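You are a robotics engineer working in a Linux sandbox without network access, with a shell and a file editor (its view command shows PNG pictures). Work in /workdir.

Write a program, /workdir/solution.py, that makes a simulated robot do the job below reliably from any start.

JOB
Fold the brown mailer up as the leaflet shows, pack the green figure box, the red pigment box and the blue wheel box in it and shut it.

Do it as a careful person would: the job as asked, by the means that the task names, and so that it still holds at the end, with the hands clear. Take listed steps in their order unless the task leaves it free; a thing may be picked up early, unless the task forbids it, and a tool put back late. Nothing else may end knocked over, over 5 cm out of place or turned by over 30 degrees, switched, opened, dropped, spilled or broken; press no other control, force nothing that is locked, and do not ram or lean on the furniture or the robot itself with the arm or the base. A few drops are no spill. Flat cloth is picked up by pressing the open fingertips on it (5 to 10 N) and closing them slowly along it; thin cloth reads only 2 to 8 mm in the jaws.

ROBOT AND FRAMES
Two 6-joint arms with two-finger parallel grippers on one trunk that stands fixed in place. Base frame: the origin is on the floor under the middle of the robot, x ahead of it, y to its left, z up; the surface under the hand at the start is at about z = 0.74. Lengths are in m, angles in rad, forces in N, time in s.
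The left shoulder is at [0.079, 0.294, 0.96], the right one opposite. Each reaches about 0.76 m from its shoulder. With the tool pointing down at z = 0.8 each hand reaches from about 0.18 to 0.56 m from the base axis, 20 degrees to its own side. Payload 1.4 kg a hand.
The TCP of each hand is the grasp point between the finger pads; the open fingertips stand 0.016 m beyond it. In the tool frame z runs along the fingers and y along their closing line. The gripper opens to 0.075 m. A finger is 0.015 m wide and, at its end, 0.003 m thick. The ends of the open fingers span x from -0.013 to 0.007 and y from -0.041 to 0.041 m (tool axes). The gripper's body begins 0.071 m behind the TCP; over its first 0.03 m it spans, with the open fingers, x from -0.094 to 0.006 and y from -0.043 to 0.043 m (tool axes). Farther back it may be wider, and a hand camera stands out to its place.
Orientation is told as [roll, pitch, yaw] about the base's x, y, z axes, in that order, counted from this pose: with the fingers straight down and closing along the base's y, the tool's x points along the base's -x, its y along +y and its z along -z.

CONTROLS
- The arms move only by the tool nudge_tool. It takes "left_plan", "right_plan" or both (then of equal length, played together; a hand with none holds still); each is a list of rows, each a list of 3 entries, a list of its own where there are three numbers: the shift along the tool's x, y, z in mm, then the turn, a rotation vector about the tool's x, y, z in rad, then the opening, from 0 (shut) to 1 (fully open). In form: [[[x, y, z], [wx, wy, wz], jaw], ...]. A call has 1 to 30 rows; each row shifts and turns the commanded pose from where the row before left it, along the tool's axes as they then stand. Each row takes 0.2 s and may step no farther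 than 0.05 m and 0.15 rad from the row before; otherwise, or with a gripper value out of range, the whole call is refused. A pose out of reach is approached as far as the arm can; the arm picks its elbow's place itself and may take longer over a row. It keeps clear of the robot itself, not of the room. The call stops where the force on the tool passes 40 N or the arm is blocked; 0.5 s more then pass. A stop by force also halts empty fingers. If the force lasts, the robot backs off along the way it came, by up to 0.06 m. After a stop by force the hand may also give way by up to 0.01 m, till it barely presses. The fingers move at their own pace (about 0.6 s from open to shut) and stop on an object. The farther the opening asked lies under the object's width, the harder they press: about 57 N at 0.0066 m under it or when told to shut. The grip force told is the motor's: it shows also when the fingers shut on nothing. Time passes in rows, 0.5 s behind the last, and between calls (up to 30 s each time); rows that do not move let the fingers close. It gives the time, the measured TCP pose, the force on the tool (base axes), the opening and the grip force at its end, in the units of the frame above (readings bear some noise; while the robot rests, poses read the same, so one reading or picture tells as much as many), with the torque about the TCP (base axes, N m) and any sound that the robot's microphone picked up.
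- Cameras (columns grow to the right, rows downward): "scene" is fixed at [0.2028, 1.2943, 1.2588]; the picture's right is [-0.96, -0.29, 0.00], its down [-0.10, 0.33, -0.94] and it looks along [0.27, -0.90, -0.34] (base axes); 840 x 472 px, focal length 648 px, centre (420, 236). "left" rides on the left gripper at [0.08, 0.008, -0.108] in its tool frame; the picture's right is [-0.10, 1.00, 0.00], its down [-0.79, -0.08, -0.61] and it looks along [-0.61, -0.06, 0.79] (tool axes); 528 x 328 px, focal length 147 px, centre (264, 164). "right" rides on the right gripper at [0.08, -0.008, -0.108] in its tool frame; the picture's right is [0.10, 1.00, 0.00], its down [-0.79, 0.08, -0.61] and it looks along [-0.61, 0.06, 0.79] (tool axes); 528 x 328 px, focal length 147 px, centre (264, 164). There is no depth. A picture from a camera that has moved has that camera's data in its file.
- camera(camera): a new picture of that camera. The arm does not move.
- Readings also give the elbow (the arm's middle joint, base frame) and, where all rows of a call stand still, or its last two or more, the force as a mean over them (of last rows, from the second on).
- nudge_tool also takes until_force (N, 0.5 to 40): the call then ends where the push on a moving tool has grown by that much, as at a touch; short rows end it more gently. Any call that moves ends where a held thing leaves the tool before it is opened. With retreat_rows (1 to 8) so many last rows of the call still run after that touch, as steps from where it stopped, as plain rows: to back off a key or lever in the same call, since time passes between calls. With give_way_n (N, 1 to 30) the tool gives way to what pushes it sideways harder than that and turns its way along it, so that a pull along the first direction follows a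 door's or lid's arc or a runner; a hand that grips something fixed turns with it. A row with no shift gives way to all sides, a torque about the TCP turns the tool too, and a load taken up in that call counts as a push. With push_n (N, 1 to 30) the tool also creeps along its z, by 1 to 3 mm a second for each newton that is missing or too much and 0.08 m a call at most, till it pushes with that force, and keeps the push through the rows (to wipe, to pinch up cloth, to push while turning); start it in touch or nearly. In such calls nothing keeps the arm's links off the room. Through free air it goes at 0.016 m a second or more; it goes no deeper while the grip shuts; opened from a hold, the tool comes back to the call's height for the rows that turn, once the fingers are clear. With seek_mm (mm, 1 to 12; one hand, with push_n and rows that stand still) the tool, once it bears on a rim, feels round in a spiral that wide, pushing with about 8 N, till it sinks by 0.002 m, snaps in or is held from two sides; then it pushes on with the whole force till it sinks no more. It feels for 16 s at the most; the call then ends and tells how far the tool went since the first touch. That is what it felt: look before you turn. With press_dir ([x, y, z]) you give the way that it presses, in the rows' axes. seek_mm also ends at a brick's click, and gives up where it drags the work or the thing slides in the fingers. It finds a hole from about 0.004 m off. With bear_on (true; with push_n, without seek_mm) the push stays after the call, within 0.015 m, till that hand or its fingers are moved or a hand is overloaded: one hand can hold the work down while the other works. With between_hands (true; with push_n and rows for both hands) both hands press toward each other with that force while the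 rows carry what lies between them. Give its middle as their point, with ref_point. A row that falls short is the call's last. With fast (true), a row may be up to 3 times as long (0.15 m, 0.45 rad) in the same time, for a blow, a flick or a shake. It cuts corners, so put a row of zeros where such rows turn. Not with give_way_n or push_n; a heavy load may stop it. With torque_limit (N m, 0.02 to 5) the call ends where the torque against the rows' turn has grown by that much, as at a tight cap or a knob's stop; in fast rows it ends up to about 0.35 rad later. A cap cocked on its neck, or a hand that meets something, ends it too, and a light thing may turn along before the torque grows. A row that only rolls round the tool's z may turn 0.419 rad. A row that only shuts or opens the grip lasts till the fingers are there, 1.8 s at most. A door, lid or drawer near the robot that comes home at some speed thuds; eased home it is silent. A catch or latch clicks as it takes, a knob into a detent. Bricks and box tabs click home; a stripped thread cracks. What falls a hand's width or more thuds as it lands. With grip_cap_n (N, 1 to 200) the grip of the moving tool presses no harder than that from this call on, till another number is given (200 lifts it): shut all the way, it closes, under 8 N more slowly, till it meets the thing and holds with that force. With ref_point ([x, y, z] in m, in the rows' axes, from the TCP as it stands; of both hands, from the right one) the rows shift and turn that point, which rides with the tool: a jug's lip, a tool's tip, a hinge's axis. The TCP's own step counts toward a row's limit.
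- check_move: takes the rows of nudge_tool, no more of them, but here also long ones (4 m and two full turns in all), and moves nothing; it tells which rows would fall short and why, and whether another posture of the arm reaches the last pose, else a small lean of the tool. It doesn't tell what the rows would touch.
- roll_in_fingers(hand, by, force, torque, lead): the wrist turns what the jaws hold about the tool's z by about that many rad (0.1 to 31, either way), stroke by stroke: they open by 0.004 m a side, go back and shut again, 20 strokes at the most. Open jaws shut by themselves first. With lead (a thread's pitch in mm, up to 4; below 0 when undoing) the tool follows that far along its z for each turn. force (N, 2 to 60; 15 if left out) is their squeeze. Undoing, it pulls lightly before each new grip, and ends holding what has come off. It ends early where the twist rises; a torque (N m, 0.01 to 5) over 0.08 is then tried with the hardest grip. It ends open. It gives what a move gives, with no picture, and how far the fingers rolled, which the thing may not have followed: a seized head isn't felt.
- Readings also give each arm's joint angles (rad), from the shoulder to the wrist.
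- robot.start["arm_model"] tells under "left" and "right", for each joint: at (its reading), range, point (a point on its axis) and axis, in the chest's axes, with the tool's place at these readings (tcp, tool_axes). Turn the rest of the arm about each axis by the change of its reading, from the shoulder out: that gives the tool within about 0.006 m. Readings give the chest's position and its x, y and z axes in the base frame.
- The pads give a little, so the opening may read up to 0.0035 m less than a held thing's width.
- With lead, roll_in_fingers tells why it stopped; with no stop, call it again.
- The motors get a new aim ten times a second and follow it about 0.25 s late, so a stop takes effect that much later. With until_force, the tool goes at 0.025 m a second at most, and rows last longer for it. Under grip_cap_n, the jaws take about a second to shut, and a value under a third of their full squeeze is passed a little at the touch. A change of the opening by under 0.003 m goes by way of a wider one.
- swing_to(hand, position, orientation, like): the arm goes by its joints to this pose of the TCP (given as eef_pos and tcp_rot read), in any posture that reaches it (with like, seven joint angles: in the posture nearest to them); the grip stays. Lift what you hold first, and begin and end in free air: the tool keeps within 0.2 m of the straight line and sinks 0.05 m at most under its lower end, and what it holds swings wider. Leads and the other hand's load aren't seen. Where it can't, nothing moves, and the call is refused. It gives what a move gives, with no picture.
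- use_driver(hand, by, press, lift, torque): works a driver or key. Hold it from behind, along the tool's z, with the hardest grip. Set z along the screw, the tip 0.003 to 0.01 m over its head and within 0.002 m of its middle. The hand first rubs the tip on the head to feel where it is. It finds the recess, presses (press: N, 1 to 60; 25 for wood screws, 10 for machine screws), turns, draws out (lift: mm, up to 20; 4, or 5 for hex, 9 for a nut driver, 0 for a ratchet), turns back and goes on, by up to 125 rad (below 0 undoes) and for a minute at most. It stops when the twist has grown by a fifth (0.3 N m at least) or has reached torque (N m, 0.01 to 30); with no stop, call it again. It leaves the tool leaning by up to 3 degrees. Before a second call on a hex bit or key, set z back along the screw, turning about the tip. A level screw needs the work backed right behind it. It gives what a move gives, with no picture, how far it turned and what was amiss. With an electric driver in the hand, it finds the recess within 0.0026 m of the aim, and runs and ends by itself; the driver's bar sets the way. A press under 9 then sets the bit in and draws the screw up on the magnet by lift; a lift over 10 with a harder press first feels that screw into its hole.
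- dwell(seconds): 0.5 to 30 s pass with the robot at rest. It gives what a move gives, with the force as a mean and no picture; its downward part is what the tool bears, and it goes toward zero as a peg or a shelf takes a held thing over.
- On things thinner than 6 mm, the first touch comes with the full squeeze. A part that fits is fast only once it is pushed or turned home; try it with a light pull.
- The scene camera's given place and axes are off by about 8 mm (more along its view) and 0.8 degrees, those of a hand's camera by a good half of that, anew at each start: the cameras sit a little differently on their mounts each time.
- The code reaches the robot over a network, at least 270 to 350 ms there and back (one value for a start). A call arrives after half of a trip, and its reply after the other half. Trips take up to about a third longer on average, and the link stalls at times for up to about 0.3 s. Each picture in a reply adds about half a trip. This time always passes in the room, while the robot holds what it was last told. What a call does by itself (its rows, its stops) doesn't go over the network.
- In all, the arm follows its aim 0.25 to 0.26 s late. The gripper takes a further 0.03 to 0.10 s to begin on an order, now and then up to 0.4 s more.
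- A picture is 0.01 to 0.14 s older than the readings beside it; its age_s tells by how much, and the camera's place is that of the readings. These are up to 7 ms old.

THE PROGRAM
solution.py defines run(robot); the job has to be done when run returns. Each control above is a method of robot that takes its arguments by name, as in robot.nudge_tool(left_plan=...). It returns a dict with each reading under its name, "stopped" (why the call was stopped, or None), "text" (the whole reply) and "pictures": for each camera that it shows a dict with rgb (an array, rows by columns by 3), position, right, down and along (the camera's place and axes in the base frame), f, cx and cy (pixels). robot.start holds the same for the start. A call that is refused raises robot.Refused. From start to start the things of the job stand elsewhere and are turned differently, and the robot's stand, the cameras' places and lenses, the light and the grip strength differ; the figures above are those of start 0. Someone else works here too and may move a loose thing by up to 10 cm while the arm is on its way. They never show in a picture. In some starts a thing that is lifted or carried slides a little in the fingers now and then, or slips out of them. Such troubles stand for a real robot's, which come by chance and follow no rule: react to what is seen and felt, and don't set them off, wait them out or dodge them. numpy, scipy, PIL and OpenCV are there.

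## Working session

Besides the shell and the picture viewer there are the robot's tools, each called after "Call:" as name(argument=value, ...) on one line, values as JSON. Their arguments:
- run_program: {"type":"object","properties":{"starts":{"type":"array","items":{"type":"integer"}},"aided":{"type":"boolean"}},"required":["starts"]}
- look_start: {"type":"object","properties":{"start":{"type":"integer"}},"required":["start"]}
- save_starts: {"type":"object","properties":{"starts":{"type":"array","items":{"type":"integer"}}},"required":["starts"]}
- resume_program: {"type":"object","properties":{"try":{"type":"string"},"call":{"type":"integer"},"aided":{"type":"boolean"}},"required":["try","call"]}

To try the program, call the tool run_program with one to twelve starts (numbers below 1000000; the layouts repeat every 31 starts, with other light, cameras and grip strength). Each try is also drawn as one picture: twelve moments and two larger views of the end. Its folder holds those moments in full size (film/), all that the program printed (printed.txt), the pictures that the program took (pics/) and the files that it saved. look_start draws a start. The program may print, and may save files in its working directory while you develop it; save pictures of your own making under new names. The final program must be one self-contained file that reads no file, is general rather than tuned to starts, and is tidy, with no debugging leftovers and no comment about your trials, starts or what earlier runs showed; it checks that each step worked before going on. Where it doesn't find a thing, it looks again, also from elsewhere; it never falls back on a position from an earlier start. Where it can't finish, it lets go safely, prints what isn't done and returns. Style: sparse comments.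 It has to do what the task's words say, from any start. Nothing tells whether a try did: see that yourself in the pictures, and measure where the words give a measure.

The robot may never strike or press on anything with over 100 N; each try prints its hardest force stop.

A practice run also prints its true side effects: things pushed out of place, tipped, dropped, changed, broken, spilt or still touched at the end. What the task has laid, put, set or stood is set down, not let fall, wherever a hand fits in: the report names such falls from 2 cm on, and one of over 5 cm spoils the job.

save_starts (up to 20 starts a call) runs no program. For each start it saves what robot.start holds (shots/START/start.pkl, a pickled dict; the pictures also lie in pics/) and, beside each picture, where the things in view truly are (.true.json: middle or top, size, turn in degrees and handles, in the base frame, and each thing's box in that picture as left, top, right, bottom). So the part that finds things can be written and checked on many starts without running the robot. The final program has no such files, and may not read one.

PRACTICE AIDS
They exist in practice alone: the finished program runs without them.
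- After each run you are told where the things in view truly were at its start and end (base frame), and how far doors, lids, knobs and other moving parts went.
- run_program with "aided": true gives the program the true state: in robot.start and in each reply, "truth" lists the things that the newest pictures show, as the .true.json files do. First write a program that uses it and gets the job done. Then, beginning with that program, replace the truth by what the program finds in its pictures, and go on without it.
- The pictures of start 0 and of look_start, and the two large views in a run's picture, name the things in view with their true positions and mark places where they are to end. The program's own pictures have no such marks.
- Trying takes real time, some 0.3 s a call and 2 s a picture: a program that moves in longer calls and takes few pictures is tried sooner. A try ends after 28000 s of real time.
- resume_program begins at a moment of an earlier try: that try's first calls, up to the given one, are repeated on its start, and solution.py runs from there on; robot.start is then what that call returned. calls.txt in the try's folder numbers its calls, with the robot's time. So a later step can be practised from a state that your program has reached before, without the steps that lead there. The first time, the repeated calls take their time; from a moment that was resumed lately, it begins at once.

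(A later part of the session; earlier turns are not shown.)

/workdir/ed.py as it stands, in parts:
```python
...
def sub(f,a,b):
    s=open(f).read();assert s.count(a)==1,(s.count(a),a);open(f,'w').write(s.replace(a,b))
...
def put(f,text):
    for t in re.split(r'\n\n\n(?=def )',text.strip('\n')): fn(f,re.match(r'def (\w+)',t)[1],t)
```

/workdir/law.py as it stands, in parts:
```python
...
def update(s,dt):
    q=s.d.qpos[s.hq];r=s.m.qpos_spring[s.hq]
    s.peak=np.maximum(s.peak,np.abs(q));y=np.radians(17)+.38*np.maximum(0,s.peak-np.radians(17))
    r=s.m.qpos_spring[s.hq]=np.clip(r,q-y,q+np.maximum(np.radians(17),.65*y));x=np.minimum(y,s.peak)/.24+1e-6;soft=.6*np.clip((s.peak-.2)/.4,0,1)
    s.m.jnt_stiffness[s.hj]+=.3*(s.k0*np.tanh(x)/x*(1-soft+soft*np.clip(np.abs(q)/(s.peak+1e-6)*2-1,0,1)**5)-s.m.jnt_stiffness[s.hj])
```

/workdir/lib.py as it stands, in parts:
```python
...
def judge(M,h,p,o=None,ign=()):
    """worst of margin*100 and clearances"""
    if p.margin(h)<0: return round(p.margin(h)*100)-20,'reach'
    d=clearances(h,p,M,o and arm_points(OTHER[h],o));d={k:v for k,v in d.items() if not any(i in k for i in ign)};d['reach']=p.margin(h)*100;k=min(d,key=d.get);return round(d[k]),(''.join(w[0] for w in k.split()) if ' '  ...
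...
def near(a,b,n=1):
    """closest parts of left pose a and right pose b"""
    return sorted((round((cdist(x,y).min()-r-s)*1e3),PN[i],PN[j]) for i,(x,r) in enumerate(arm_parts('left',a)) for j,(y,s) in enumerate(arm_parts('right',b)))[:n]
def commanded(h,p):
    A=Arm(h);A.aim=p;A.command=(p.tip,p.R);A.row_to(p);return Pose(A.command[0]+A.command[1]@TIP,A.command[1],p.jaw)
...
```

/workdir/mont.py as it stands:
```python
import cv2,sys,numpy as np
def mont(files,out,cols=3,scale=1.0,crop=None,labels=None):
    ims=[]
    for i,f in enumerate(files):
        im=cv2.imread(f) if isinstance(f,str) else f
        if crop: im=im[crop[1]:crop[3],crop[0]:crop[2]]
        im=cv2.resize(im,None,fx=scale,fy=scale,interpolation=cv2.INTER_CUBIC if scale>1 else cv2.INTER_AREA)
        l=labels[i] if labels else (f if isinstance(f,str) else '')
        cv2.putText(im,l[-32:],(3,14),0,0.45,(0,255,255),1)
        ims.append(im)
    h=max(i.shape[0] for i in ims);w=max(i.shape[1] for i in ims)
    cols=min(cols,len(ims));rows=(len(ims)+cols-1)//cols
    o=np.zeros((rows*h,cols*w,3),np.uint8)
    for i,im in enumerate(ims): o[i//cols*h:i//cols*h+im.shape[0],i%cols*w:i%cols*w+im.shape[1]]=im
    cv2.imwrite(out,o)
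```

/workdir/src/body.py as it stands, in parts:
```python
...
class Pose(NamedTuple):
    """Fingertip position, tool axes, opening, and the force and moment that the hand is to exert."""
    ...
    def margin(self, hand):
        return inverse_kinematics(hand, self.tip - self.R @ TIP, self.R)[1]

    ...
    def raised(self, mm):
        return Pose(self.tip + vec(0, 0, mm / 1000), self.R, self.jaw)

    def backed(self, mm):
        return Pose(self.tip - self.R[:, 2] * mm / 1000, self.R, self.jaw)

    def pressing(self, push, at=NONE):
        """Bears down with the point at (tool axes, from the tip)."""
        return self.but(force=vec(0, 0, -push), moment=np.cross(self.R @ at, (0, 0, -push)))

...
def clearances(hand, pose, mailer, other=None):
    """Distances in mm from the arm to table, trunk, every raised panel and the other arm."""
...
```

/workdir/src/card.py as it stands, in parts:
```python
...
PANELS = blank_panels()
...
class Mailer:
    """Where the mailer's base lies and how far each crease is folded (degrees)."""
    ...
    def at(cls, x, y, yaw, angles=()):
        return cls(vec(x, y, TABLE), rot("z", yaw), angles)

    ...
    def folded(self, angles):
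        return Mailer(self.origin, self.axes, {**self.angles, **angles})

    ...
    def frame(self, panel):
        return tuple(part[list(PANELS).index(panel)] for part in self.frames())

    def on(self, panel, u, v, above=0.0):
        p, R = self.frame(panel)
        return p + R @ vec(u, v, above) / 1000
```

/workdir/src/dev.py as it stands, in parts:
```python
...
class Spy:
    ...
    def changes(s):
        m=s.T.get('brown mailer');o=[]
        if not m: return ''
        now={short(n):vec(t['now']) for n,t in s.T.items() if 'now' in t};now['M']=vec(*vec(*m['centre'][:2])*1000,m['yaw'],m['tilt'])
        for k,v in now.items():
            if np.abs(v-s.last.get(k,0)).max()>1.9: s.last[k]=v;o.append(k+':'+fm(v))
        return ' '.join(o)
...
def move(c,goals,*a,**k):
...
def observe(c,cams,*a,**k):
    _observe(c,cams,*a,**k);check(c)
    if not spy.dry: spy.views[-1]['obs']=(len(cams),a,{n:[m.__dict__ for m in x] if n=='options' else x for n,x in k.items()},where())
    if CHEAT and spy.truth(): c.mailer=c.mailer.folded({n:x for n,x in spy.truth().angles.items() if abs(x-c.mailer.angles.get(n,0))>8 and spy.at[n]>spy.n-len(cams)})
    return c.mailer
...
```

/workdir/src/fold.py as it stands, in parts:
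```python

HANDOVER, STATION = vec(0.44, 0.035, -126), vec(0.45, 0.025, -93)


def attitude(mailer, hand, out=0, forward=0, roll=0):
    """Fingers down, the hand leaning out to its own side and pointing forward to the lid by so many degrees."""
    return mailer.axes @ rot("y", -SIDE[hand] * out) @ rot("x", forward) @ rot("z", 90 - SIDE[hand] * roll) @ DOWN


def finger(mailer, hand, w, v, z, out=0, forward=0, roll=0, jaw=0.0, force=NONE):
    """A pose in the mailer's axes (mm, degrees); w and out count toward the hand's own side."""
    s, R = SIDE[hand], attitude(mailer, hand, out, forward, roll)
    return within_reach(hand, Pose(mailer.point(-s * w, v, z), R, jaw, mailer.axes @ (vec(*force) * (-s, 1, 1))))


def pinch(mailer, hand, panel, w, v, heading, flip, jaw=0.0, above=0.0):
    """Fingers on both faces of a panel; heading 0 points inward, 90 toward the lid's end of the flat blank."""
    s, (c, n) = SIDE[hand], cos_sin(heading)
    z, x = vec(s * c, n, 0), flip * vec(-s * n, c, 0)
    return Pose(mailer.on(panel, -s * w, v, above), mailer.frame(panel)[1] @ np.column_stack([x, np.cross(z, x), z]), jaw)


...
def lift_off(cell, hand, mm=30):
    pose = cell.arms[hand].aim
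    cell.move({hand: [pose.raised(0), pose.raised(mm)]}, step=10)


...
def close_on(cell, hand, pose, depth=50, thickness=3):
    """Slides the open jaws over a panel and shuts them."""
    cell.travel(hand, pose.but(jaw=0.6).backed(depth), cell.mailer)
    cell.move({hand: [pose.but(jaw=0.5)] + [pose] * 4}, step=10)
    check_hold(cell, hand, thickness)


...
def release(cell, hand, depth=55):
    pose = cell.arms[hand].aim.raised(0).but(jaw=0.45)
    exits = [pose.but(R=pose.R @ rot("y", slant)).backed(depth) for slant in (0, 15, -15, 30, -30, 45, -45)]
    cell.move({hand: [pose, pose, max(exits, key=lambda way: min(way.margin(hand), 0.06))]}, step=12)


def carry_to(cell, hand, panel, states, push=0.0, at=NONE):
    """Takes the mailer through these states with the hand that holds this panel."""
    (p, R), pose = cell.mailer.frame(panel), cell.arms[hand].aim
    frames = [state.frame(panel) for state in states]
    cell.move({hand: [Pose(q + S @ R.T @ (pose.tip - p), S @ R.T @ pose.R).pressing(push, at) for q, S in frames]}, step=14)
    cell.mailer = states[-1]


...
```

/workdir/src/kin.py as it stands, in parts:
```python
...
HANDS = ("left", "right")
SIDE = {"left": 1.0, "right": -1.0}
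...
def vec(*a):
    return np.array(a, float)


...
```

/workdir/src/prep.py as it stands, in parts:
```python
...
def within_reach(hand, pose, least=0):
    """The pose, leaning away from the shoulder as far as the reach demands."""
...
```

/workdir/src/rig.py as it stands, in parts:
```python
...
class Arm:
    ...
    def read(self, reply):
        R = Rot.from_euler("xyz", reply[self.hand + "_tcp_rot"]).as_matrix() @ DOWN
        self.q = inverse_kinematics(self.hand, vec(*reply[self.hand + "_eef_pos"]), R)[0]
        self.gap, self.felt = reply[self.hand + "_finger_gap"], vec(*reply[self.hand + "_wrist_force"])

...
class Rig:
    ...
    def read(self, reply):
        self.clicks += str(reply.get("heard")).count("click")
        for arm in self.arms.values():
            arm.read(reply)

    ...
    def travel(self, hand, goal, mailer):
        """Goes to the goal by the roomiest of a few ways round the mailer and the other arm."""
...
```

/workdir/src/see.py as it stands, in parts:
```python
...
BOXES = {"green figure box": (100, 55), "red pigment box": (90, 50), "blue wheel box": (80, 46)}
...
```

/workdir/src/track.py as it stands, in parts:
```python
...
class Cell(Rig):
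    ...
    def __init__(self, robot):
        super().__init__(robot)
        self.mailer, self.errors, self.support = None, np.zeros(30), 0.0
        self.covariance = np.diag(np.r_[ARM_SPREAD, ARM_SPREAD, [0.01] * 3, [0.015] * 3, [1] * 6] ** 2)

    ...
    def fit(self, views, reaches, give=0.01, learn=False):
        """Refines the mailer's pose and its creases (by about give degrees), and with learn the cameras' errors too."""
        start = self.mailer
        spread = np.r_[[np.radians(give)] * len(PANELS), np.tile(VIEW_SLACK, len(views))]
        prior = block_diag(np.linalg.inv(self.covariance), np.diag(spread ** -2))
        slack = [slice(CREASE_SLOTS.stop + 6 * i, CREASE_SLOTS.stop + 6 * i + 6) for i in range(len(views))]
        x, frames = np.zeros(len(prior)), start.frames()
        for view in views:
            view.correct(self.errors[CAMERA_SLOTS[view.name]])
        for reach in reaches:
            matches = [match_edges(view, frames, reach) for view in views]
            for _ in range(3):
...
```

Call:
resume_program(try="074_start21", call=313, aided=true)

```text
start 21: the program ran to its end; ended at 885 s after 53 calls; force stops 0; side effects: none; picture: runs/075_start21/film.png
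truly, at the start (base frame, m): brown mailer middle [0.433, 0.253, 0.741], turned -86.0 degrees; green figure box middle [0.36, -0.09, 0.748], turned -18.0 degrees; brown mailer inside top [0.437, 0.253, 0.743], turned -86.0 degrees; red pigment box middle [0.724, -0.081, 0.748], turned 67.0 degrees; blue wheel box middle [0.598, -0.004, 0.748], turned -85.0 degrees; brown mailer front wall middle [0.335, 0.246, 0.741], turned to 0.0 degrees (shut 90.0, open 0.0); brown mailer left front ear middle [0.327, 0.373, 0.741], turned to -0.0 degrees (shut 90.0, open 0.0); brown mailer right front ear middle [0.346, 0.118, 0.741], turned to -0.0 degrees (shut 90.0, open 0.0); brown mailer left outer wall middle [0.423, 0.392, 0.741], turned to 0.0 degrees (shut 90.0, open 0.0); brown mailer right outer wall middle [0.443, 0.113, 0.741], turned to 0.0 degrees (shut 90.0, open 0.0); brown mailer left wall top middle [0.42, 0.432, 0.741], turned to 0.0 degrees (shut 90.0, open 0.0); brown mailer back wall middle [0.531, 0.26, 0.741], turned to -0.0 degrees (shut 90.0, open 0.0); brown mailer right wall top middle [0.446, 0.073, 0.741], turned to 0.0 degrees (shut 90.0, open 0.0); brown mailer right inner wall middle [0.449, 0.034, 0.741], turned to 0.0 degrees (shut 90.0, open 0.0); brown mailer left inner wall middle [0.417, 0.471, 0.741], turned to 0.0 degrees (shut 90.0, open 0.0); brown mailer left back ear middle [0.52, 0.387, 0.741], turned to 0.0 degrees (shut 90.0, open 0.0)
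truly, at the end (base frame, m): brown mailer middle [0.414, -0.022, 0.741], turned -111.0 degrees; green figure box middle [0.404, -0.036, 0.751], turned 69.0 degrees; red pigment box middle [0.406, -0.033, 0.767], turned 67.0 degrees; blue wheel box middle [0.406, -0.031, 0.783], turned 68.0 degrees; brown mailer right lid wing middle [0.457, -0.166, 0.868], turned to 8.5 degrees (shut 90.0, open 0.0); brown mailer right wall top middle [0.379, -0.116, 0.815], turned to 81.8 degrees (shut 90.0, open 0.0); brown mailer right outer wall middle [0.377, -0.119, 0.778], turned to 89.7 degrees (shut 90.0, open 0.0); brown mailer right inner wall middle [0.38, -0.112, 0.78], turned to 97.6 degrees (shut 90.0, open 0.0); brown mailer right front ear middle [0.343, -0.102, 0.779], turned to 89.5 degrees (shut 90.0, open 0.0); brown mailer tuck flap middle [0.548, -0.073, 0.945], turned to 0.1 degrees (shut 90.0, open 0.0); brown mailer lid middle [0.503, -0.056, 0.866], turned to -29.9 degrees (shut 90.0, open 0.0); brown mailer back wall middle [0.473, -0.045, 0.778], turned to 88.4 degrees (shut 90.0, open 0.0); brown mailer left wall top middle [0.45, 0.071, 0.815], turned to 81.5 degrees (shut 90.0, open 0.0); brown mailer left front ear middle [0.415, 0.085, 0.779], turned to 89.6 degrees (shut 90.0, open 0.0); brown mailer front wall middle [0.353, 0.001, 0.778], turned to 83.9 degrees (shut 90.0, open 0.0); brown mailer left outer wall middle [0.451, 0.074, 0.778], turned to 89.7 degrees (shut 90.0, open 0.0)
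truly, parts that move: brown mailer front wall turns from 90 (shut) to 0 (open) degrees: 0 at the start, 0 to 87.7 on the way, 83.9 at the end; brown mailer left front ear turns from 90 (shut) to 0 (open) degrees: -0 at the start, -0 to 166.6 on the way, 89.6 at the end; brown mailer right front ear turns from 90 (shut) to 0 (open) degrees: -0 at the start, -0 to 89.7 on the way, 89.5 at the end; brown mailer left outer wall turns from 90 (shut) to 0 (open) degrees: 0 at the start, 0 to 90.4 on the way, 89.7 at the end; brown mailer right outer wall turns from 90 (shut) to 0 (open) degrees: 0 at the start, 0 to 90 on the way, 89.7 at the end; brown mailer left wall top turns from 90 (shut) to 0 (open) degrees: 0 at the start, 0 to 82.3 on the way, 81.5 at the end; brown mailer back wall turns from 90 (shut) to 0 (open) degrees: -0 at the start, -0 to 90.9 on the way, 88.4 at the end; brown mailer right wall top turns from 90 (shut) to 0 (open) degrees: 0 at the start, 0 to 83.3 on the way, 81.8 at the end
```

```bash
cd /workdir && ./lg
```

```text
# runs/075_start21
start fw:84 lfe:90 rfe:90 low:90 row:90 lwt:82 bw:88 rwt:82 riw:98 liw:97 lbe:90 rbe:90 l:-30 rlw:8 M:467,2,-86,0
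 est-true 0.3,8.2,0.2 lfe-7 rfe-9 low+5 lwt+7 rwt-5 s0.78
close_on L-100,1,42 e0,1,-0 F-1,-1,-1 g8.8 M:466,4,-86,0
hold_side L-98,2,42 e2,2,0 F-1,-4,13 g8.8 
carry_to L-65,-12,43 e-1,1,1 F-1,0,2 g8.8 M:414,-22,-111,0
release L-101,-35,103 e-1,0,0 F0,-0,-1 g34 
 est-true 1.8,4.6,0.1 lfe-13 lwt+7 rwt-7 liw+5 s0.76
== s 325 t786.3
pick_box R308,57,54 e0,-1,-1 F-0,0,-1 g52 
pack_box R17,-11,99 e2,-1,-1 F1,-1,-1 g52 
 est-true 0.8,7.6,-0.1 lfe-16 low+4 row-4 lwt+6 rwt-6 liw+6 s0.71
pack_box R17,-1,102 e2,1,-3 F0,-1,-1 g62 
green figure box True 
== g 339 t816.1
pick_box R231,256,50 e-0,-2,-5 F1,-1,-1 g49 
pack_box R15,-10,98 e0,-0,-2 F0,0,-0 g49 
 est-true 0.1,9.2,0.1 lfe-3 low+4 row-3 lwt+5 rwt-5 liw+7 rlw-3 s0.67
pack_box R17,-1,103 e2,1,-2 F-0,-1,-1 g57 
red pigment box True 
== r 350 t848.2
pick_box R275,153,54 e1,-1,-1 F0,-2,-1 g43 
pack_box R16,-11,98 e1,-1,-2 F2,-1,-0 g43 
 est-true -0.2,8.7,0.1 lfe-8 low+4 lwt+4 rwt-4 liw+8 lbe-16 rlw-4 s0.67
pack_box R16,-1,103 e1,1,-2 F0,-0,-1 g53 
blue wheel box True 
== b 364 t879.6
== end 366 t885.0
```

```bash
cd /workdir && cat ed.py; python - <<'E'
from ed import *
sub('src/dev.py',"        for k,v in now.items():","        now.update({n[:3].upper():vec(*vec(*t['centre'])*1000,t['yaw'],t.get('tilt',0)) for n,t in s.T.items() if n in BOXES})\n        for k,v in now.items():")
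E
echo "kin card body see rig track prep fold pack shut" > parts && cat > src/shut.py <<'E'


LID_PLACE = vec(0.395, 0.0, -90)


def wing_stroke(mailer, hand, end=172):
    """The fingertip's way from behind a lid wing round to its front, folding it flat on the lid."""
    wing = hand + " lid wing"
    angles, outs, forwards = np.transpose(((0, 58, 2), (45, 50, 30), (90, 42, 46), (135, 25, 56), (172, 10, 58)))

    def behind(angle, w=142, gap=5):
        state = mailer.folded({wing: angle})
        R = attitude(mailer, hand, np.interp(angle, angles, outs), np.interp(angle, angles, forwards))
        push = state.frame(wing)[1][:, 2] * min(max(angle, 0) / 20, 2.5) * (gap == 5)
        return within_reach(hand, Pose(state.on(wing, -SIDE[hand] * w, 209, -gap), R, force=push))

    start = mailer.angles[wing]
    return [behind(start, 180, 20), behind(start, 146, 16)] + [behind(angle) for angle in np.linspace(start, end, 11)]
E
cat > /tmp/a.py <<'E'
exec(open('/workdir/lib.py').read())
M0,A=state('075','end')
for pl in ((.395,0,-90),(.41,0,-90),(.40,0,-100),(.40,.0,-80),(.40,.03,-85)):
    M=Mailer.at(*pl,{**M0.angles,'lid':-3,'left lid wing':0});print(pl)
    R=pinch(M,'right','lid',68,243,-25,-1);print(' R',judge(M,'right',R,ign=('lid','tuck')),judge(M,'right',R.backed(50),ign=('lid','tuck')),judge(M.folded({'lid':22}),'right',pinch(M.folded({'lid':22}),'right','lid',68,243,-25,-1),ign=('lid','tuck')))
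    S=wing_stroke(M,'left');print(' Ls',[judge(M,'left',p,R,ign=('left lid',)) for p in S[::2]])
    M=M.folded({'left lid wing':92})
    for hd,f in((-10,-1),(-25,-1),(-30,1),(-45,1)):
        o=[]
        for lid,t in((-3,0),(-3,30),(-3,60),(-3,105),(-15,105),(20,105)):
            N=M.folded({'lid':lid,'tuck flap':t});o.append(judge(N,'left',pinch(N,'left','tuck flap',66,292,hd,f),ign=('tuck',)))
        L=pinch(M,'left','tuck flap',66,292,hd,f)
        print(' L',hd,f,judge(M,'left',L.backed(50),R,ign=('tuck',)),o)
    L=pinch(M,'left','tuck flap',66,292,-20,-1)
    S=wing_stroke(M,'right');print(' Rs',[judge(M,'right',p,L,ign=('right lid',)) for p in S[::2]])
E
python /tmp/a.py | sed "s/, 'reach'/r/g; s/[()']//g"
```

```text
import re
def sub(f,a,b):
    s=open(f).read();assert s.count(a)==1,(s.count(a),a);open(f,'w').write(s.replace(a,b))
def fn(f,name,text):
    """replace (or append) a top-level function"""
    s=open(f).read();m=re.search(rf'^def {name}\(.*?(?=^\S|\Z)',s[0:],re.S|re.M) if f'def {name}(' in s else None
    if m:
        i=m.start();j=re.search(r'\n\n\n(?=\S)|\Z',s[i:]).start()+i;s=s[:i]+text.strip('\n')+(s[j:] or '\n') if text else s[:i]+s[j+3:]
    else: s=s.rstrip('\n')+'\n\n\n'+text.strip('\n')+'\n'
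    open(f,'w').write(s)
def put(f,text):
    for t in re.split(r'\n\n\n(?=def )',text.strip('\n')): fn(f,re.match(r'def (\w+)',t)[1],t)
0.395, 0, -90
 R 42r 40r 53r
 Ls [41r, 48, lid, 48, lid, 47, lid, 46, lid, 35, lid, 10, lid]
 L -10 -1 14r [18r, 25r, 30, llw, -37r, 2, llw, -86r]
 L -25 -1 27r [32, lid, 32, lid, 32, lid, -54r, 2r, -113r]
 L -30 1 32r [23r, 25, lid, 24, llw, -35r, 3, llw, -96r]
 L -45 1 14r [25r, 25r, 30, llw, -52r, 4, llw, -118r]
 Rs [54r, 48, lid, 48, lid, 47, lid, 46, lid, 34, lid, 10, lid]
0.41, 0, -90
 R 42r 40r 52r
 Ls [35r, 48, lid, 48, lid, 47, lid, 46, lid, 35, lid, 10, lid]
 L -10 -1 14r [18r, 24r, 30, llw, -33r, 2, llw, -81r]
 L -25 -1 21r [32, lid, 32, lid, 32, lid, -49r, 3, llw, -107r]
 L -30 1 27r [23, lid, 25, lid, 24, llw, -31r, 3, llw, -90r]
 L -45 1 8r [25r, 26r, 30, llw, -47r, 4, llw, -111r]
 Rs [51r, 48, lid, 48, lid, 47, lid, 46, lid, 34, lid, 10, lid]
0.4, 0, -100
 R 49r 44r 69r
 Ls [17r, 15r, 48, lid, 47, lid, 46, lid, 35, lid, 10, lid]
 L -10 -1 -91r [4r, 14r, 14r, -32r, 2, llw, -101r]
 L -25 -1 -63r [-22r, 32, lid, 32, lid, -45r, 3, llw, -111r]
 L -30 1 -43r [12r, 25, lid, 24, llw, -25r, 3, llw, -93r]
 L -45 1 -58r [-23r, 34, lid, 30, llw, -40r, 4, llw, -108r]
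 Rs [55r, 48, lid, 48, lid, 47, lid, 46, lid, 34, lid, 10, lid]
0.4, 0.0, -80
 R 23r -37r 42r
 Ls [53r, 48, lid, 48, lid, 47, lid, 46, lid, 35, lid, 10, lid]
 L -10 -1 20r [29r, 32, lid, 30, llw, -45r, -21r, -90r]
 L -25 -1 44r [32, lid, 32, lid, 32, lid, -61r, -26r, -116r]
 L -30 1 14r [-26r, 3r, 20r, -44r, 3, llw, -101r]
 L -45 1 15r [3r, 5r, 19r, -61r, -22r, -125r]
 Rs [14r, 29r, 48, lid, 47, lid, 46, lid, 34, lid, 10, lid]
0.4, 0.03, -85
 R 42r 33r 52r
 Ls [47r, 48, lid, 48, lid, 47, lid, 46, lid, 35, lid, 10, lid]
 L -10 -1 14r [18r, 25r, 30, llw, -44r, 2, llw, -95r]
 L -25 -1 32r [32, lid, 32, lid, 32, lid, -62r, -24r, -122r]
 L -30 1 36r [23r, 25r, 24, llw, -42r, 3, llw, -104r]
 L -45 1 20r [24r, 24r, 30, llw, -59r, 2r, -127r]
 Rs [44r, 48, lid, 48, lid, 47, lid, 46, lid, 34, lid, 10, lid]
```

```bash
cd /workdir && cat >> src/shut.py <<'E'


def look_at_lid(cell, hand, creases):
    cell.travel(hand, finger(cell.mailer, hand, 190, 0, 175, 45, 20), cell.mailer)
    return cell.observe([hand, "scene"], creases)


def hold_lid(cell):
    """The right hand takes the lid at its corner, stands it upright and turns the tray square to the robot."""
    mailer = look_at_lid(cell, "right", {"lid": (-50, 30)})
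    close_on(cell, "right", pinch(mailer, "right", "lid", 68, 241, -25, -1), 60)
    stages = ((mailer.place, -5), (LID_PLACE, 0), (LID_PLACE, 20), (LID_PLACE, -3))
    carry_to(cell, "right", "lid", [Mailer.at(*place, mailer.angles).folded({"lid": lid}) for place, lid in stages], push=3)
    carry_to(cell, "right", "lid", [cell.mailer], push=6)


def hold_tuck(cell, hand):
    mailer = look_at_lid(cell, hand, {"tuck flap": (-15, 75)})
    pose = pinch(mailer, hand, "tuck flap", 66, 292, -12, -1)
    close_on(cell, hand, pose)
    cell.move({hand: pose.pressing(7)})


def fold_wing(cell, hand):
    wing = hand + " lid wing"
    stroke = wing_stroke(look_at_lid(cell, hand, {wing: (-20, 110)}), hand)
    cell.travel(hand, stroke[0], cell.mailer)
    cell.move({hand: stroke + [stroke[-1].raised(0), stroke[-2].backed(70)]}, step=10)
    cell.mailer = cell.mailer.folded({wing: 92})


def bend_tuck(cell, hand):
    stages = ((-10, 30), (-17, 70), (-18, 106), (-10, 75), (10, 58), (32, 56), (15, 55))
    carry_to(cell, hand, "tuck flap", [cell.mailer.folded({"lid": lid, "tuck flap": tuck}) for lid, tuck in stages], push=3)
    release(cell, hand)
E
./x 'hold_lid(c);mark("h");fold_wing(c,"left");mark("l");hold_tuck(c,"left");release(c,"right");fold_wing(c,"right");mark("r");rest(c,["right"]);bend_tuck(c,"left");rest(c);c.picture("scene")' -r 075:end -s carry_to
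```

```text
resume 075_start21 366
```

Call:
resume_program(try="075_start21", call=366, aided=true)

```text
start 21: the program ran to its end; ended at 978 s after 35 calls; force stops 0; side effects: mailer flap is still touched; picture: runs/076_start21/film.png
truly, at the start (base frame, m): brown mailer middle [0.433, 0.253, 0.741], turned -86.0 degrees; green figure box middle [0.36, -0.09, 0.748], turned -18.0 degrees; brown mailer inside top [0.437, 0.253, 0.743], turned -86.0 degrees; red pigment box middle [0.724, -0.081, 0.748], turned 67.0 degrees; blue wheel box middle [0.598, -0.004, 0.748], turned -85.0 degrees; brown mailer front wall middle [0.335, 0.246, 0.741], turned to 0.0 degrees (shut 90.0, open 0.0); brown mailer left front ear middle [0.327, 0.373, 0.741], turned to -0.0 degrees (shut 90.0, open 0.0); brown mailer right front ear middle [0.346, 0.118, 0.741], turned to -0.0 degrees (shut 90.0, open 0.0); brown mailer left outer wall middle [0.423, 0.392, 0.741], turned to 0.0 degrees (shut 90.0, open 0.0); brown mailer right outer wall middle [0.443, 0.113, 0.741], turned to 0.0 degrees (shut 90.0, open 0.0); brown mailer left wall top middle [0.42, 0.432, 0.741], turned to 0.0 degrees (shut 90.0, open 0.0); brown mailer back wall middle [0.531, 0.26, 0.741], turned to -0.0 degrees (shut 90.0, open 0.0); brown mailer right wall top middle [0.446, 0.073, 0.741], turned to 0.0 degrees (shut 90.0, open 0.0); brown mailer right inner wall middle [0.449, 0.034, 0.741], turned to 0.0 degrees (shut 90.0, open 0.0); brown mailer left inner wall middle [0.417, 0.471, 0.741], turned to 0.0 degrees (shut 90.0, open 0.0); brown mailer left back ear middle [0.52, 0.387, 0.741], turned to 0.0 degrees (shut 90.0, open 0.0)
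truly, at the end (base frame, m): brown mailer middle [0.405, -0.003, 0.741], turned -92.0 degrees; green figure box middle [0.401, -0.019, 0.751], turned 88.0 degrees; brown mailer inside top [0.409, -0.003, 0.743], turned -92.0 degrees; red pigment box middle [0.401, -0.016, 0.767], turned 86.0 degrees; blue wheel box middle [0.401, -0.013, 0.783], turned 87.0 degrees; brown mailer left lid wing middle [0.435, 0.09, 0.869], turned to 87.1 degrees (shut 90.0, open 0.0); brown mailer tuck flap middle [0.418, -0.003, 0.944], turned to 59.4 degrees (shut 90.0, open 0.0); brown mailer lid middle [0.459, -0.005, 0.874], turned to 11.1 degrees (shut 90.0, open 0.0); brown mailer left wall top middle [0.409, 0.097, 0.815], turned to 81.4 degrees (shut 90.0, open 0.0); brown mailer left inner wall middle [0.409, 0.093, 0.78], turned to 98.0 degrees (shut 90.0, open 0.0); brown mailer left outer wall middle [0.409, 0.101, 0.778], turned to 89.7 degrees (shut 90.0, open 0.0); brown mailer left front ear middle [0.371, 0.098, 0.78], turned to 89.6 degrees (shut 90.0, open 0.0); brown mailer right lid wing middle [0.429, -0.098, 0.869], turned to 85.5 degrees (shut 90.0, open 0.0); brown mailer back wall middle [0.468, -0.005, 0.778], turned to 88.5 degrees (shut 90.0, open 0.0); brown mailer front wall middle [0.34, -0.001, 0.778], turned to 83.7 degrees (shut 90.0, open 0.0); brown mailer right wall top middle [0.402, -0.103, 0.815], turned to 81.7 degrees (shut 90.0, open 0.0)
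truly, parts that move: brown mailer front wall turns from 90 (shut) to 0 (open) degrees: 0 at the start, 0 to 84 on the way, 83.7 at the end; brown mailer left front ear turns from 90 (shut) to 0 (open) degrees: -0 at the start, -0 to 89.6 on the way, 89.6 at the end; brown mailer right front ear turns from 90 (shut) to 0 (open) degrees: -0 at the start, -0 to 89.7 on the way, 89.7 at the end; brown mailer left outer wall turns from 90 (shut) to 0 (open) degrees: 0 at the start, 0 to 90 on the way, 89.7 at the end; brown mailer right outer wall turns from 90 (shut) to 0 (open) degrees: 0 at the start, 0 to 89.7 on the way, 89.7 at the end; brown mailer left wall top turns from 90 (shut) to 0 (open) degrees: 0 at the start, 0 to 82.3 on the way, 81.4 at the end; brown mailer back wall turns from 90 (shut) to 0 (open) degrees: -0 at the start, -0 to 88.6 on the way, 88.5 at the end; brown mailer right wall top turns from 90 (shut) to 0 (open) degrees: 0 at the start, 0 to 81.8 on the way, 81.7 at the end
```

```bash
cd /workdir && ./lg
```

```text
# runs/076_start21
start fw:84 lfe:90 rfe:90 low:90 row:90 lwt:82 bw:88 rwt:82 riw:98 liw:98 lbe:90 rbe:90 l:-30 rlw:8 M:414,-22,-111,0 GRE:404,-36,751,69,0 RED:406,-33,767,67,0 BLU:406,-31,783,68,0
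 est-true 0.6,3.6,-0.1 lfe-13 rfe-6 rwt-10 riw+4 s0.75
close_on R66,121,164 e-2,-0,-1 F1,1,2 g2.4 
carry_to R67,84,180 e-1,1,0 F0,1,2 g2.1 l:-8
carry_to R25,74,181 e-1,6,1 F-0,0,1 g2.4 l:-2 M:407,-4,-91,0 GRE:402,-21,751,88,0 RED:402,-17,767,86,0 BLU:402,-14,783,87,0
carry_to R38,39,177 e-2,5,1 F-1,2,1 g2.4 l:19 rlw:6
carry_to R23,79,181 e-2,5,1 F0,-0,2 g2.4 l:-4
carry_to R68,86,181 e0,7,0 F-1,-0,6 g2.4 
== h 376 t907.7
 est-true 1.5,6.3,0.4 low+4 rwt-5 s0.75
fold_wing L-61,-13,189 e0,0,1 F0,1,-1 llw:87
== l 382 t924.8
 est-true 1.0,5.5,0.3 low+4 lwt+4 rwt-7 liw+6 tf-7 s0.76
close_on L-66,82,229 e0,2,-2 F-1,-0,-0 g2.1 tf:-4
hold_tuck L-67,83,228 e-1,3,-2 F-0,-2,5 g2.1 
release R118,71,201 e-1,-1,-2 F-0,-1,-0 g34 
 est-true 0.5,5.1,-0.4 rfe-12 low+5 lwt+4 rwt-10 liw+11 tf-4 s0.72
fold_wing R61,-13,187 e0,1,-0 F-1,1,-2 rlw:86
== r 395 t963.8
carry_to L-68,68,225 e-1,-3,-1 F-1,-0,5 g2.1 l:18 tf:16 M:410,-4,-91,15 GRE:408,-21,768,89,15 RED:412,-17,783,87,15 BLU:416,-14,799,88,15
carry_to L-67,69,208 e-1,0,-1 F-1,-1,4 g2.1 l:27 tf:53 M:413,-3,-92,26 GRE:412,-20,779,88,26 RED:420,-16,793,86,26 BLU:427,-14,808,87,26
carry_to L-66,64,189 e-0,-1,3 F-1,-0,6 g2.1 l:21 tf:92 M:410,-2,-92,23 GRE:409,-19,776,87,23 RED:416,-16,791,86,23 BLU:422,-14,805,86,23
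carry_to L-66,52,208 e0,1,3 F-1,-1,2 g2.1 l:-5 tf:75 M:405,-3,-92,2 GRE:401,-19,753,88,2 RED:402,-15,769,86,2 BLU:402,-13,785,87,2
carry_to L-67,10,207 e-0,1,2 F-1,1,2 g2.1 l:11 tf:59 M:405,-3,-92,0 GRE:401,-19,751,88,0 RED:401,-16,767,86,0 BLU:401,-13,783,87,0
carry_to L-67,10,207 e-0,1,2 F-1,1,2 g2.1 
TROUBLE a pose is out of the left arm's reach ['main:1364', 'bend_tuck:1267', 'carry_to:1050', 'move:1317']
== end 401 t977.5
```

```bash
cd /workdir && python - <<'E'
from ed import *
f='src/shut.py'
sub(f,"min(max(angle, 0) / 20, 2.5)","np.interp(angle, (0, 50, 150, 172), (0, 2.5, 3, 6))")
sub(f,"LID_PLACE = vec(0.395, 0.0, -90)","LID_PLACE, SHUTTING_PLACE = vec(0.395, 0.0, -90), vec(0.44, 0.0, -90)")
put(f,'''
def bend_tuck(cell, hand):
    """Creases the held tuck flap; with the lid leaning back, the push down keeps the tray from tipping."""
    mailer = cell.mailer
    stages = ((-14, 9), (-28, 26), (-28, 106), (-24, 70), (0, 58))
    carry_to(cell, hand, "tuck flap", [mailer.folded({"lid": lid, "tuck flap": tuck}) for lid, tuck in stages], push=9)
    carry_to(cell, hand, "tuck flap", [cell.mailer, Mailer.at(*SHUTTING_PLACE, cell.mailer.angles).folded({"lid": 10})])
    release(cell, hand)


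def on_tuck(mailer, lid, tuck, push=0.0, gap=4):
    state = mailer.folded({"lid": lid, "tuck flap": tuck})
    R = attitude(mailer, "right", 32, np.interp(lid + tuck, (70, 120, 170), (25, 35, 52)))
    return within_reach("right", Pose(state.on("tuck flap", 35, 287, -gap), R, force=state.frame("tuck flap")[1][:, 2] * push))


def on_lid(mailer, lid, push=0.0, gap=4):
    state = mailer.folded({"lid": lid})
    return within_reach("left", Pose(state.on("lid", -45, 190, -gap), attitude(mailer, "left", 30, 12), force=state.frame("lid")[1][:, 2] * push))


def shut_lid(cell):
    """One fingertip on the tuck flap draws the lid down and steers the flap in; the other presses the lid home."""
    mailer = look_at_lid(cell, "right", {"lid": (-20, 60), "tuck flap": (30, 90)})
    lid, tuck = mailer.angles["lid"], mailer.angles["tuck flap"]
    cell.travel("right", on_tuck(mailer, lid, tuck, gap=30), mailer)
    cell.move({"right": [on_tuck(mailer, lid, tuck)] + [on_tuck(mailer, a, b, 2) for a, b in np.linspace((lid, tuck + 10), (50, 78), 5)]}, step=8)
    cell.mailer = mailer.folded({"lid": 50, "tuck flap": 78})
    cell.travel("left", on_lid(mailer, 50, gap=35), cell.mailer)
    mailer = cell.observe(["left", "right", "scene"])
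    cell.move({"left": on_lid(mailer, 50, 2)}, step=8)
    stages = ((50, 92, 4, 4), (51, 106, 6, 5), (59, 106, 6, 6), (67, 102, 5, 6))
    cell.move({"right": [on_tuck(mailer, a, b, push) for a, b, push, _ in stages], "left": [on_lid(mailer, a, push) for a, _, _, push in stages]}, step=5)
    cell.move({"right": [on_tuck(mailer, 66, 95), on_tuck(mailer, 60, 80, gap=25)]}, step=10)
    cell.move({"left": [on_lid(mailer, a, push) for a, push in ((75, 8), (83, 10), (90, 14), (90, 14))]}, step=5)
    lift_off(cell, "left", 40)
    cell.mailer = mailer.folded({"lid": 90, "tuck flap": 90})
''')
E
cat > /tmp/a.py <<'E'
exec(open('/workdir/lib.py').read())
M0,A=state('076','r');M=Mailer.at(.405,0,-91,M0.angles)
print([judge(N,'left',pinch(N,'left','tuck flap',66,292,-12,-1),ign=('tuck',)) for l,t in ((-14, 9), (-28, 26), (-28, 106), (-24, 70), (0, 58)) for N in [M.folded({'lid':l,'tuck flap':t})]])
M=Mailer.at(*SHUTTING_PLACE,M0.angles)
N=M.folded({'lid':10,'tuck flap':58});p=pinch(N,'left','tuck flap',66,292,-12,-1);print(p.margin('left'),p.backed(55).margin('left'))
for l,t,f in ((0,58,0),(25,72,2),(50,78,2),(51,106,6),(67,102,5)):
    N=M.folded({'lid':l,'tuck flap':t});R=on_tuck(M,l,t,f);L=on_lid(M,max(l,50),f);print(l,t,judge(N,'right',R,ign=('tuck',)),judge(N,'right',R),judge(N,'left',L),near(L,R),near(commanded('left',L),commanded('right',R)),L.margin('left').round(2),R.margin('right').round(2))
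E
python /tmp/a.py | sed "s/, 'reach'/r/g; s/[()']//g"
```

```text
[20r, 20r, 2, llw, 25, llw, 31, llw]
0.36878181958928036 0.20813121851434815
0 58 30, lid 0, tf -5, tf [80, palm, f1] [77, palm, f1] 0.99 0.98
25 72 29, lid 1, tf 0, tf [81, palm, f1] [83, palm, f1] 0.99 1.06
50 78 23, lid 3, tf 0, lid [104, cam, palm] [103, f2, f1] 0.99 0.7
51 106 17, lid 2, tf 0, lid [99, f2, f1] [96, f2, f1] 0.99 0.58
67 102 13, lid 1, tf 0, lid [100, f2, f1] [90, f2, f1] 1.06 0.47
```

```bash
cd /workdir && sed -i 's/"tuck flap", 35, 287/"tuck flap", 18, 287/; s/"lid", -45, 190/"lid", -20, 190/' src/shut.py && ./x 'fold_wing(c,"left");mark("l");hold_tuck(c,"left");release(c,"right");fold_wing(c,"right");mark("r");rest(c,["right"]);bend_tuck(c,"left");rest(c,["left"]);mark("t");shut_lid(c);rest(c);c.picture("scene")' -r 076:h -s carry_to,shut_lid
```

```text
resume 076_start21 376
```

Call:
resume_program(try="076_start21", call=376, aided=true)

```text
start 21: the program ran to its end; ended at 1043 s after 58 calls; force stops 0; side effects: none; picture: runs/077_start21/film.png
truly, at the start (base frame, m): brown mailer middle [0.433, 0.253, 0.741], turned -86.0 degrees; green figure box middle [0.36, -0.09, 0.748], turned -18.0 degrees; brown mailer inside top [0.437, 0.253, 0.743], turned -86.0 degrees; red pigment box middle [0.724, -0.081, 0.748], turned 67.0 degrees; blue wheel box middle [0.598, -0.004, 0.748], turned -85.0 degrees; brown mailer front wall middle [0.335, 0.246, 0.741], turned to 0.0 degrees (shut 90.0, open 0.0); brown mailer left front ear middle [0.327, 0.373, 0.741], turned to -0.0 degrees (shut 90.0, open 0.0); brown mailer right front ear middle [0.346, 0.118, 0.741], turned to -0.0 degrees (shut 90.0, open 0.0); brown mailer left outer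 wall middle [0.423, 0.392, 0.741], turned to 0.0 degrees (shut 90.0, open 0.0); brown mailer right outer wall middle [0.443, 0.113, 0.741], turned to 0.0 degrees (shut 90.0, open 0.0); brown mailer left wall top middle [0.42, 0.432, 0.741], turned to 0.0 degrees (shut 90.0, open 0.0); brown mailer back wall middle [0.531, 0.26, 0.741], turned to -0.0 degrees (shut 90.0, open 0.0); brown mailer right wall top middle [0.446, 0.073, 0.741], turned to 0.0 degrees (shut 90.0, open 0.0); brown mailer right inner wall middle [0.449, 0.034, 0.741], turned to 0.0 degrees (shut 90.0, open 0.0); brown mailer left inner wall middle [0.417, 0.471, 0.741], turned to 0.0 degrees (shut 90.0, open 0.0); brown mailer left back ear middle [0.52, 0.387, 0.741], turned to 0.0 degrees (shut 90.0, open 0.0)
truly, at the end (base frame, m): brown mailer middle [0.422, -0.002, 0.741], turned -87.0 degrees; green figure box middle [0.418, -0.018, 0.751], turned 93.0 degrees; red pigment box middle [0.418, -0.015, 0.767], turned 91.0 degrees; blue wheel box middle [0.418, -0.012, 0.783], turned 92.0 degrees; brown mailer right lid wing middle [0.426, -0.095, 0.825], turned to 88.6 degrees (shut 90.0, open 0.0); brown mailer right wall top middle [0.428, -0.102, 0.815], turned to 81.6 degrees (shut 90.0, open 0.0); brown mailer tuck flap middle [0.358, -0.006, 0.898], turned to 0.4 degrees (shut 90.0, open 0.0); brown mailer right outer wall middle [0.428, -0.105, 0.778], turned to 89.7 degrees (shut 90.0, open 0.0); brown mailer right inner wall middle [0.428, -0.098, 0.78], turned to 97.8 degrees (shut 90.0, open 0.0); brown mailer left lid wing middle [0.414, 0.09, 0.825], turned to 88.8 degrees (shut 90.0, open 0.0); brown mailer left wall top middle [0.416, 0.098, 0.815], turned to 81.3 degrees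 (shut 90.0, open 0.0); brown mailer lid middle [0.435, -0.001, 0.848], turned to 57.9 degrees (shut 90.0, open 0.0); brown mailer left front ear middle [0.378, 0.096, 0.78], turned to 89.8 degrees (shut 90.0, open 0.0); brown mailer left outer wall middle [0.416, 0.101, 0.778], turned to 89.7 degrees (shut 90.0, open 0.0); brown mailer left inner wall middle [0.416, 0.094, 0.78], turned to 98.0 degrees (shut 90.0, open 0.0); brown mailer front wall middle [0.357, -0.006, 0.778], turned to 83.6 degrees (shut 90.0, open 0.0)
truly, parts that move: brown mailer front wall turns from 90 (shut) to 0 (open) degrees: 0 at the start, 0 to 83.9 on the way, 83.6 at the end; brown mailer left front ear turns from 90 (shut) to 0 (open) degrees: -0 at the start, -0 to 89.8 on the way, 89.8 at the end; brown mailer right front ear turns from 90 (shut) to 0 (open) degrees: -0 at the start, -0 to 89.8 on the way, 89.8 at the end; brown mailer left outer wall turns from 90 (shut) to 0 (open) degrees: 0 at the start, 0 to 89.7 on the way, 89.7 at the end; brown mailer right outer wall turns from 90 (shut) to 0 (open) degrees: 0 at the start, 0 to 89.7 on the way, 89.7 at the end; brown mailer left wall top turns from 90 (shut) to 0 (open) degrees: 0 at the start, 0 to 81.5 on the way, 81.3 at the end; brown mailer back wall turns from 90 (shut) to 0 (open) degrees: -0 at the start, -0 to 89.1 on the way, 88.6 at the end; brown mailer right wall top turns from 90 (shut) to 0 (open) degrees: 0 at the start, 0 to 81.8 on the way, 81.6 at the end
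```

```bash
cd /workdir && ./lg | sed 's/ GRE.*//'
```

```text
# runs/077_start21
start fw:84 lfe:90 rfe:90 low:90 row:90 lwt:81 bw:89 rwt:82 riw:98 liw:98 lbe:90 rbe:90 l:-4 rlw:6 M:407,-3,-91,0
 est-true 1.9,6.2,0.4 low+5 rwt-6 liw+8 s0.76
fold_wing L-61,-13,189 e0,0,1 F1,2,0 llw:89
== l 382 t925.4
 est-true 0.9,4.7,0.2 low+4 lwt+4 rwt-7 liw+6 llw+3 s0.75
close_on L-67,80,230 e-1,0,-1 F-2,0,1 g2.1 tf:-2
hold_tuck L-67,81,230 e-1,1,-1 F-2,1,6 g2.1 
release R116,70,201 e-1,-1,-2 F0,-3,-1 g34 
 est-true 0.7,6.1,-0.0 rfe-13 low+5 lwt+5 rwt-9 liw+11 tf-3 s0.71
fold_wing R60,-13,189 e-0,1,2 F0,0,-1 l:-6 rlw:88 tf:0
== r 395 t965.0
carry_to L-67,97,226 e-2,1,-2 F-1,-2,9 g2.1 l:-13 tf:9
carry_to L-68,124,215 e-3,2,-2 F-0,0,10 g2.1 l:-27 tf:26
carry_to L-66,86,190 e-1,2,4 F1,1,8 g2.1 l:-12 tf:105 M:406,-3,-91,10
carry_to L-68,92,205 e-3,6,-4 F-0,0,6 g2.1 l:-28 tf:78 M:404,-4,-90,0
carry_to L-66,36,214 e-1,4,0 F2,1,6 g2.1 l:-3 tf:65
carry_to L-66,33,212 e-1,1,-1 F-1,1,1 g2.1 M:402,-3,-91,0 BLU:397,-14,783,88,0
carry_to L-64,39,207 e-0,-1,1 F-2,-0,2 g2.1 l:-5 tf:75 M:405,-5,-91,0 BLU:400,-16,783,88,0
release L-119,-2,209 e-0,0,-1 F1,0,-2 g34 l:-1 tf:55
== t 405 t990.3
 est-true 31.6,3.4,0.4 fw+7 lwt+9 bw+15 l-8 tf-11 s0.38
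shut_lid R18,45,215 e0,1,-2 F-1,1,-0 
shut_lid R20,35,203 e2,-6,-10 F-0,3,0 
shut_lid R21,10,195 e3,0,-8 F-0,1,1 l:16
shut_lid R21,-11,188 e3,6,2 F0,2,3 l:26
shut_lid R16,-30,177 e-2,9,13 F1,0,3 l:36
shut_lid R14,-48,152 e-4,7,15 F1,-1,4 l:54 M:413,-3,-90,0
 est-true 4.4,3.9,-0.4 fw+3 low+7 lwt+6 liw+6 lbe-6 llw+6 l-6 rlw+5 tf+20 s0.51
shut_lid L-21,21,113 e-1,-1,-1 F0,2,1 
shut_lid L-25,10,107 e-5,-12,-6 F-1,2,1 R21,-43,133 e3,10,4 F0,-0,2 l:66
shut_lid L-26,9,104 e-6,-13,-8 F-0,2,0 R23,-38,123 e5,9,1 F1,-2,3 l:71 M:421,-1,-87,0
shut_lid L-27,3,96 e-7,-14,-11 F0,1,1 R24,-42,107 e6,10,1 F0,-2,1 l:79
shut_lid L-28,-1,89 e-8,-14,-12 F-1,2,3 R23,-43,97 e5,15,6 F0,0,1 l:84 tf:46
shut_lid R18,-60,93 e0,1,-1 F1,-0,-1 
shut_lid R16,-81,125 e-2,0,-1 F-0,1,-1 
shut_lid L-28,-1,84 e-8,-11,-9 F-1,1,8 l:87 tf:30
shut_lid L-28,-1,81 e-8,-8,-4 F-3,1,13 l:89 tf:14
shut_lid L-28,-1,78 e-8,-7,-1 F-2,-1,18 l:92 tf:-14
shut_lid L-28,-1,76 e-8,-7,-3 F-2,-1,15 tf:-29
lift_off L-21,6,118 e-1,-1,-0 F0,1,-0 l:76 tf:-0
main R220,-57,238 e-1,-1,-2 F-1,-1,0 l:58
== end 434 t1042.2
```

```bash
cd /workdir && python - <<'E'
from ed import *
f='src/shut.py'
sub(f,"LID_PLACE, SHUTTING_PLACE = vec(0.395, 0.0, -90), vec(0.44, 0.0, -90)","LID_PLACE = vec(0.41, 0.0, -90)")
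put(f,'''
def bend_tuck(cell, hand):
    """Creases the held tuck flap; with the lid leaning back, the push down keeps the tray from tipping."""
    mailer = cell.mailer
    stages = ((-14, 9), (-29, 27), (-32, 104), (-24, 75), (0, 62))
    carry_to(cell, hand, "tuck flap", [mailer.folded({"lid": lid, "tuck flap": tuck}) for lid, tuck in stages], push=10)
    release(cell, hand)
''')
sub(f,'return cell.observe([hand, "scene"], creases)','return cell.observe([hand, "scene"], creases, mm=10)')
f='src/track.py'
sub(f,"self.mailer, self.errors, self.support = None, np.zeros(30), 0.0","self.mailer, self.errors, self.support, self.locked = None, np.zeros(30), 0.0, set()")
sub(f,"np.r_[[np.radians(give)] * len(PANELS),","np.r_[np.radians([0.01 if name in self.locked else give for name in PANELS]),")
sub('src/fold.py','''HANDOVER, STATION = vec(0.44, 0.035, -126), vec(0.45, 0.025, -93)
''','''HANDOVER, STATION = vec(0.44, 0.035, -126), vec(0.45, 0.025, -93)
LOCKED_SIDE = {hand: {"front wall": 84, "back wall": 88.5, f"{hand} front ear": 90, f"{hand} back ear": 90, f"{hand} outer wall": 90,
                      f"{hand} wall top": 82, f"{hand} inner wall": 97.5} for hand in HANDS}
''')
E
cat > /tmp/a.py <<'E'
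exec(open('/workdir/lib.py').read())
M0,A=state('076','r');M=Mailer.at(.402,0,-91,M0.angles)
for l,t,f in ((51,106,6),(67,102,5),(60,80,0)):
    R=on_tuck(M,l,t,f,25 if not f else 4);print(clearances('right',commanded('right',R),M)['trunk'],R.margin('right'))
E
python /tmp/a.py
./x 'c.locked=set()
for h in HANDS: c.mailer=c.mailer.folded(LOCKED_SIDE[h]);c.locked|=set(LOCKED_SIDE[h])
rest(c,["right"]);bend_tuck(c,"left");rest(c,["left"]);mark("t");shut_lid(c);rest(c);c.picture("scene")' -r 077:r -s carry_to,shut_lid
```

```text
54.1360770234735 0.5234598478619716
42.74480531043117 0.42449283613490607
10.961651049556783 0.5046995089988333
resume 077_start21 395
```

Call:
resume_program(try="077_start21", call=395, aided=true)

```text
start 21: the program ran to its end; ended at 1039 s after 37 calls; force stops 0; side effects: none; picture: runs/078_start21/film.png
truly, at the start (base frame, m): brown mailer middle [0.433, 0.253, 0.741], turned -86.0 degrees; green figure box middle [0.36, -0.09, 0.748], turned -18.0 degrees; brown mailer inside top [0.437, 0.253, 0.743], turned -86.0 degrees; red pigment box middle [0.724, -0.081, 0.748], turned 67.0 degrees; blue wheel box middle [0.598, -0.004, 0.748], turned -85.0 degrees; brown mailer front wall middle [0.335, 0.246, 0.741], turned to 0.0 degrees (shut 90.0, open 0.0); brown mailer left front ear middle [0.327, 0.373, 0.741], turned to -0.0 degrees (shut 90.0, open 0.0); brown mailer right front ear middle [0.346, 0.118, 0.741], turned to -0.0 degrees (shut 90.0, open 0.0); brown mailer left outer wall middle [0.423, 0.392, 0.741], turned to 0.0 degrees (shut 90.0, open 0.0); brown mailer right outer wall middle [0.443, 0.113, 0.741], turned to 0.0 degrees (shut 90.0, open 0.0); brown mailer left wall top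 middle [0.42, 0.432, 0.741], turned to 0.0 degrees (shut 90.0, open 0.0); brown mailer back wall middle [0.531, 0.26, 0.741], turned to -0.0 degrees (shut 90.0, open 0.0); brown mailer right wall top middle [0.446, 0.073, 0.741], turned to 0.0 degrees (shut 90.0, open 0.0); brown mailer right inner wall middle [0.449, 0.034, 0.741], turned to 0.0 degrees (shut 90.0, open 0.0); brown mailer left inner wall middle [0.417, 0.471, 0.741], turned to 0.0 degrees (shut 90.0, open 0.0); brown mailer left back ear middle [0.52, 0.387, 0.741], turned to 0.0 degrees (shut 90.0, open 0.0)
truly, at the end (base frame, m): brown mailer middle [0.418, -0.007, 0.741], turned -83.0 degrees; green figure box middle [0.415, -0.024, 0.751], turned 97.0 degrees; red pigment box middle [0.415, -0.02, 0.767], turned 95.0 degrees; blue wheel box middle [0.414, -0.019, 0.783], turned 96.0 degrees; brown mailer right lid wing middle [0.424, -0.1, 0.825], turned to 88.6 degrees (shut 90.0, open 0.0); brown mailer right wall top middle [0.43, -0.106, 0.815], turned to 81.5 degrees (shut 90.0, open 0.0); brown mailer tuck flap middle [0.346, -0.016, 0.879], turned to 36.0 degrees (shut 90.0, open 0.0); brown mailer right outer wall middle [0.43, -0.11, 0.778], turned to 89.7 degrees (shut 90.0, open 0.0); brown mailer right inner wall middle [0.43, -0.103, 0.78], turned to 97.8 degrees (shut 90.0, open 0.0); brown mailer lid middle [0.428, -0.006, 0.848], turned to 55.4 degrees (shut 90.0, open 0.0); brown mailer left lid wing middle [0.401, 0.084, 0.825], turned to 88.7 degrees (shut 90.0, open 0.0); brown mailer left wall top middle [0.405, 0.093, 0.815], turned to 81.3 degrees (shut 90.0, open 0.0); brown mailer left outer wall middle [0.405, 0.096, 0.778], turned to 89.7 degrees (shut 90.0, open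 0.0); brown mailer front wall middle [0.353, -0.015, 0.778], turned to 83.6 degrees (shut 90.0, open 0.0); brown mailer left front ear middle [0.368, 0.088, 0.78], turned to 89.9 degrees (shut 90.0, open 0.0); brown mailer left inner wall middle [0.406, 0.089, 0.78], turned to 98.1 degrees (shut 90.0, open 0.0)
truly, parts that move: brown mailer front wall turns from 90 (shut) to 0 (open) degrees: 0 at the start, 0 to 83.9 on the way, 83.6 at the end; brown mailer left front ear turns from 90 (shut) to 0 (open) degrees: -0 at the start, -0 to 89.9 on the way, 89.9 at the end; brown mailer right front ear turns from 90 (shut) to 0 (open) degrees: -0 at the start, -0 to 89.9 on the way, 89.9 at the end; brown mailer left outer wall turns from 90 (shut) to 0 (open) degrees: 0 at the start, 0 to 89.7 on the way, 89.7 at the end; brown mailer right outer wall turns from 90 (shut) to 0 (open) degrees: 0 at the start, 0 to 89.7 on the way, 89.7 at the end; brown mailer left wall top turns from 90 (shut) to 0 (open) degrees: 0 at the start, 0 to 81.4 on the way, 81.3 at the end; brown mailer back wall turns from 90 (shut) to 0 (open) degrees: -0 at the start, -0 to 91.1 on the way, 91 at the end; brown mailer right wall top turns from 90 (shut) to 0 (open) degrees: 0 at the start, 0 to 81.7 on the way, 81.5 at the end
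```

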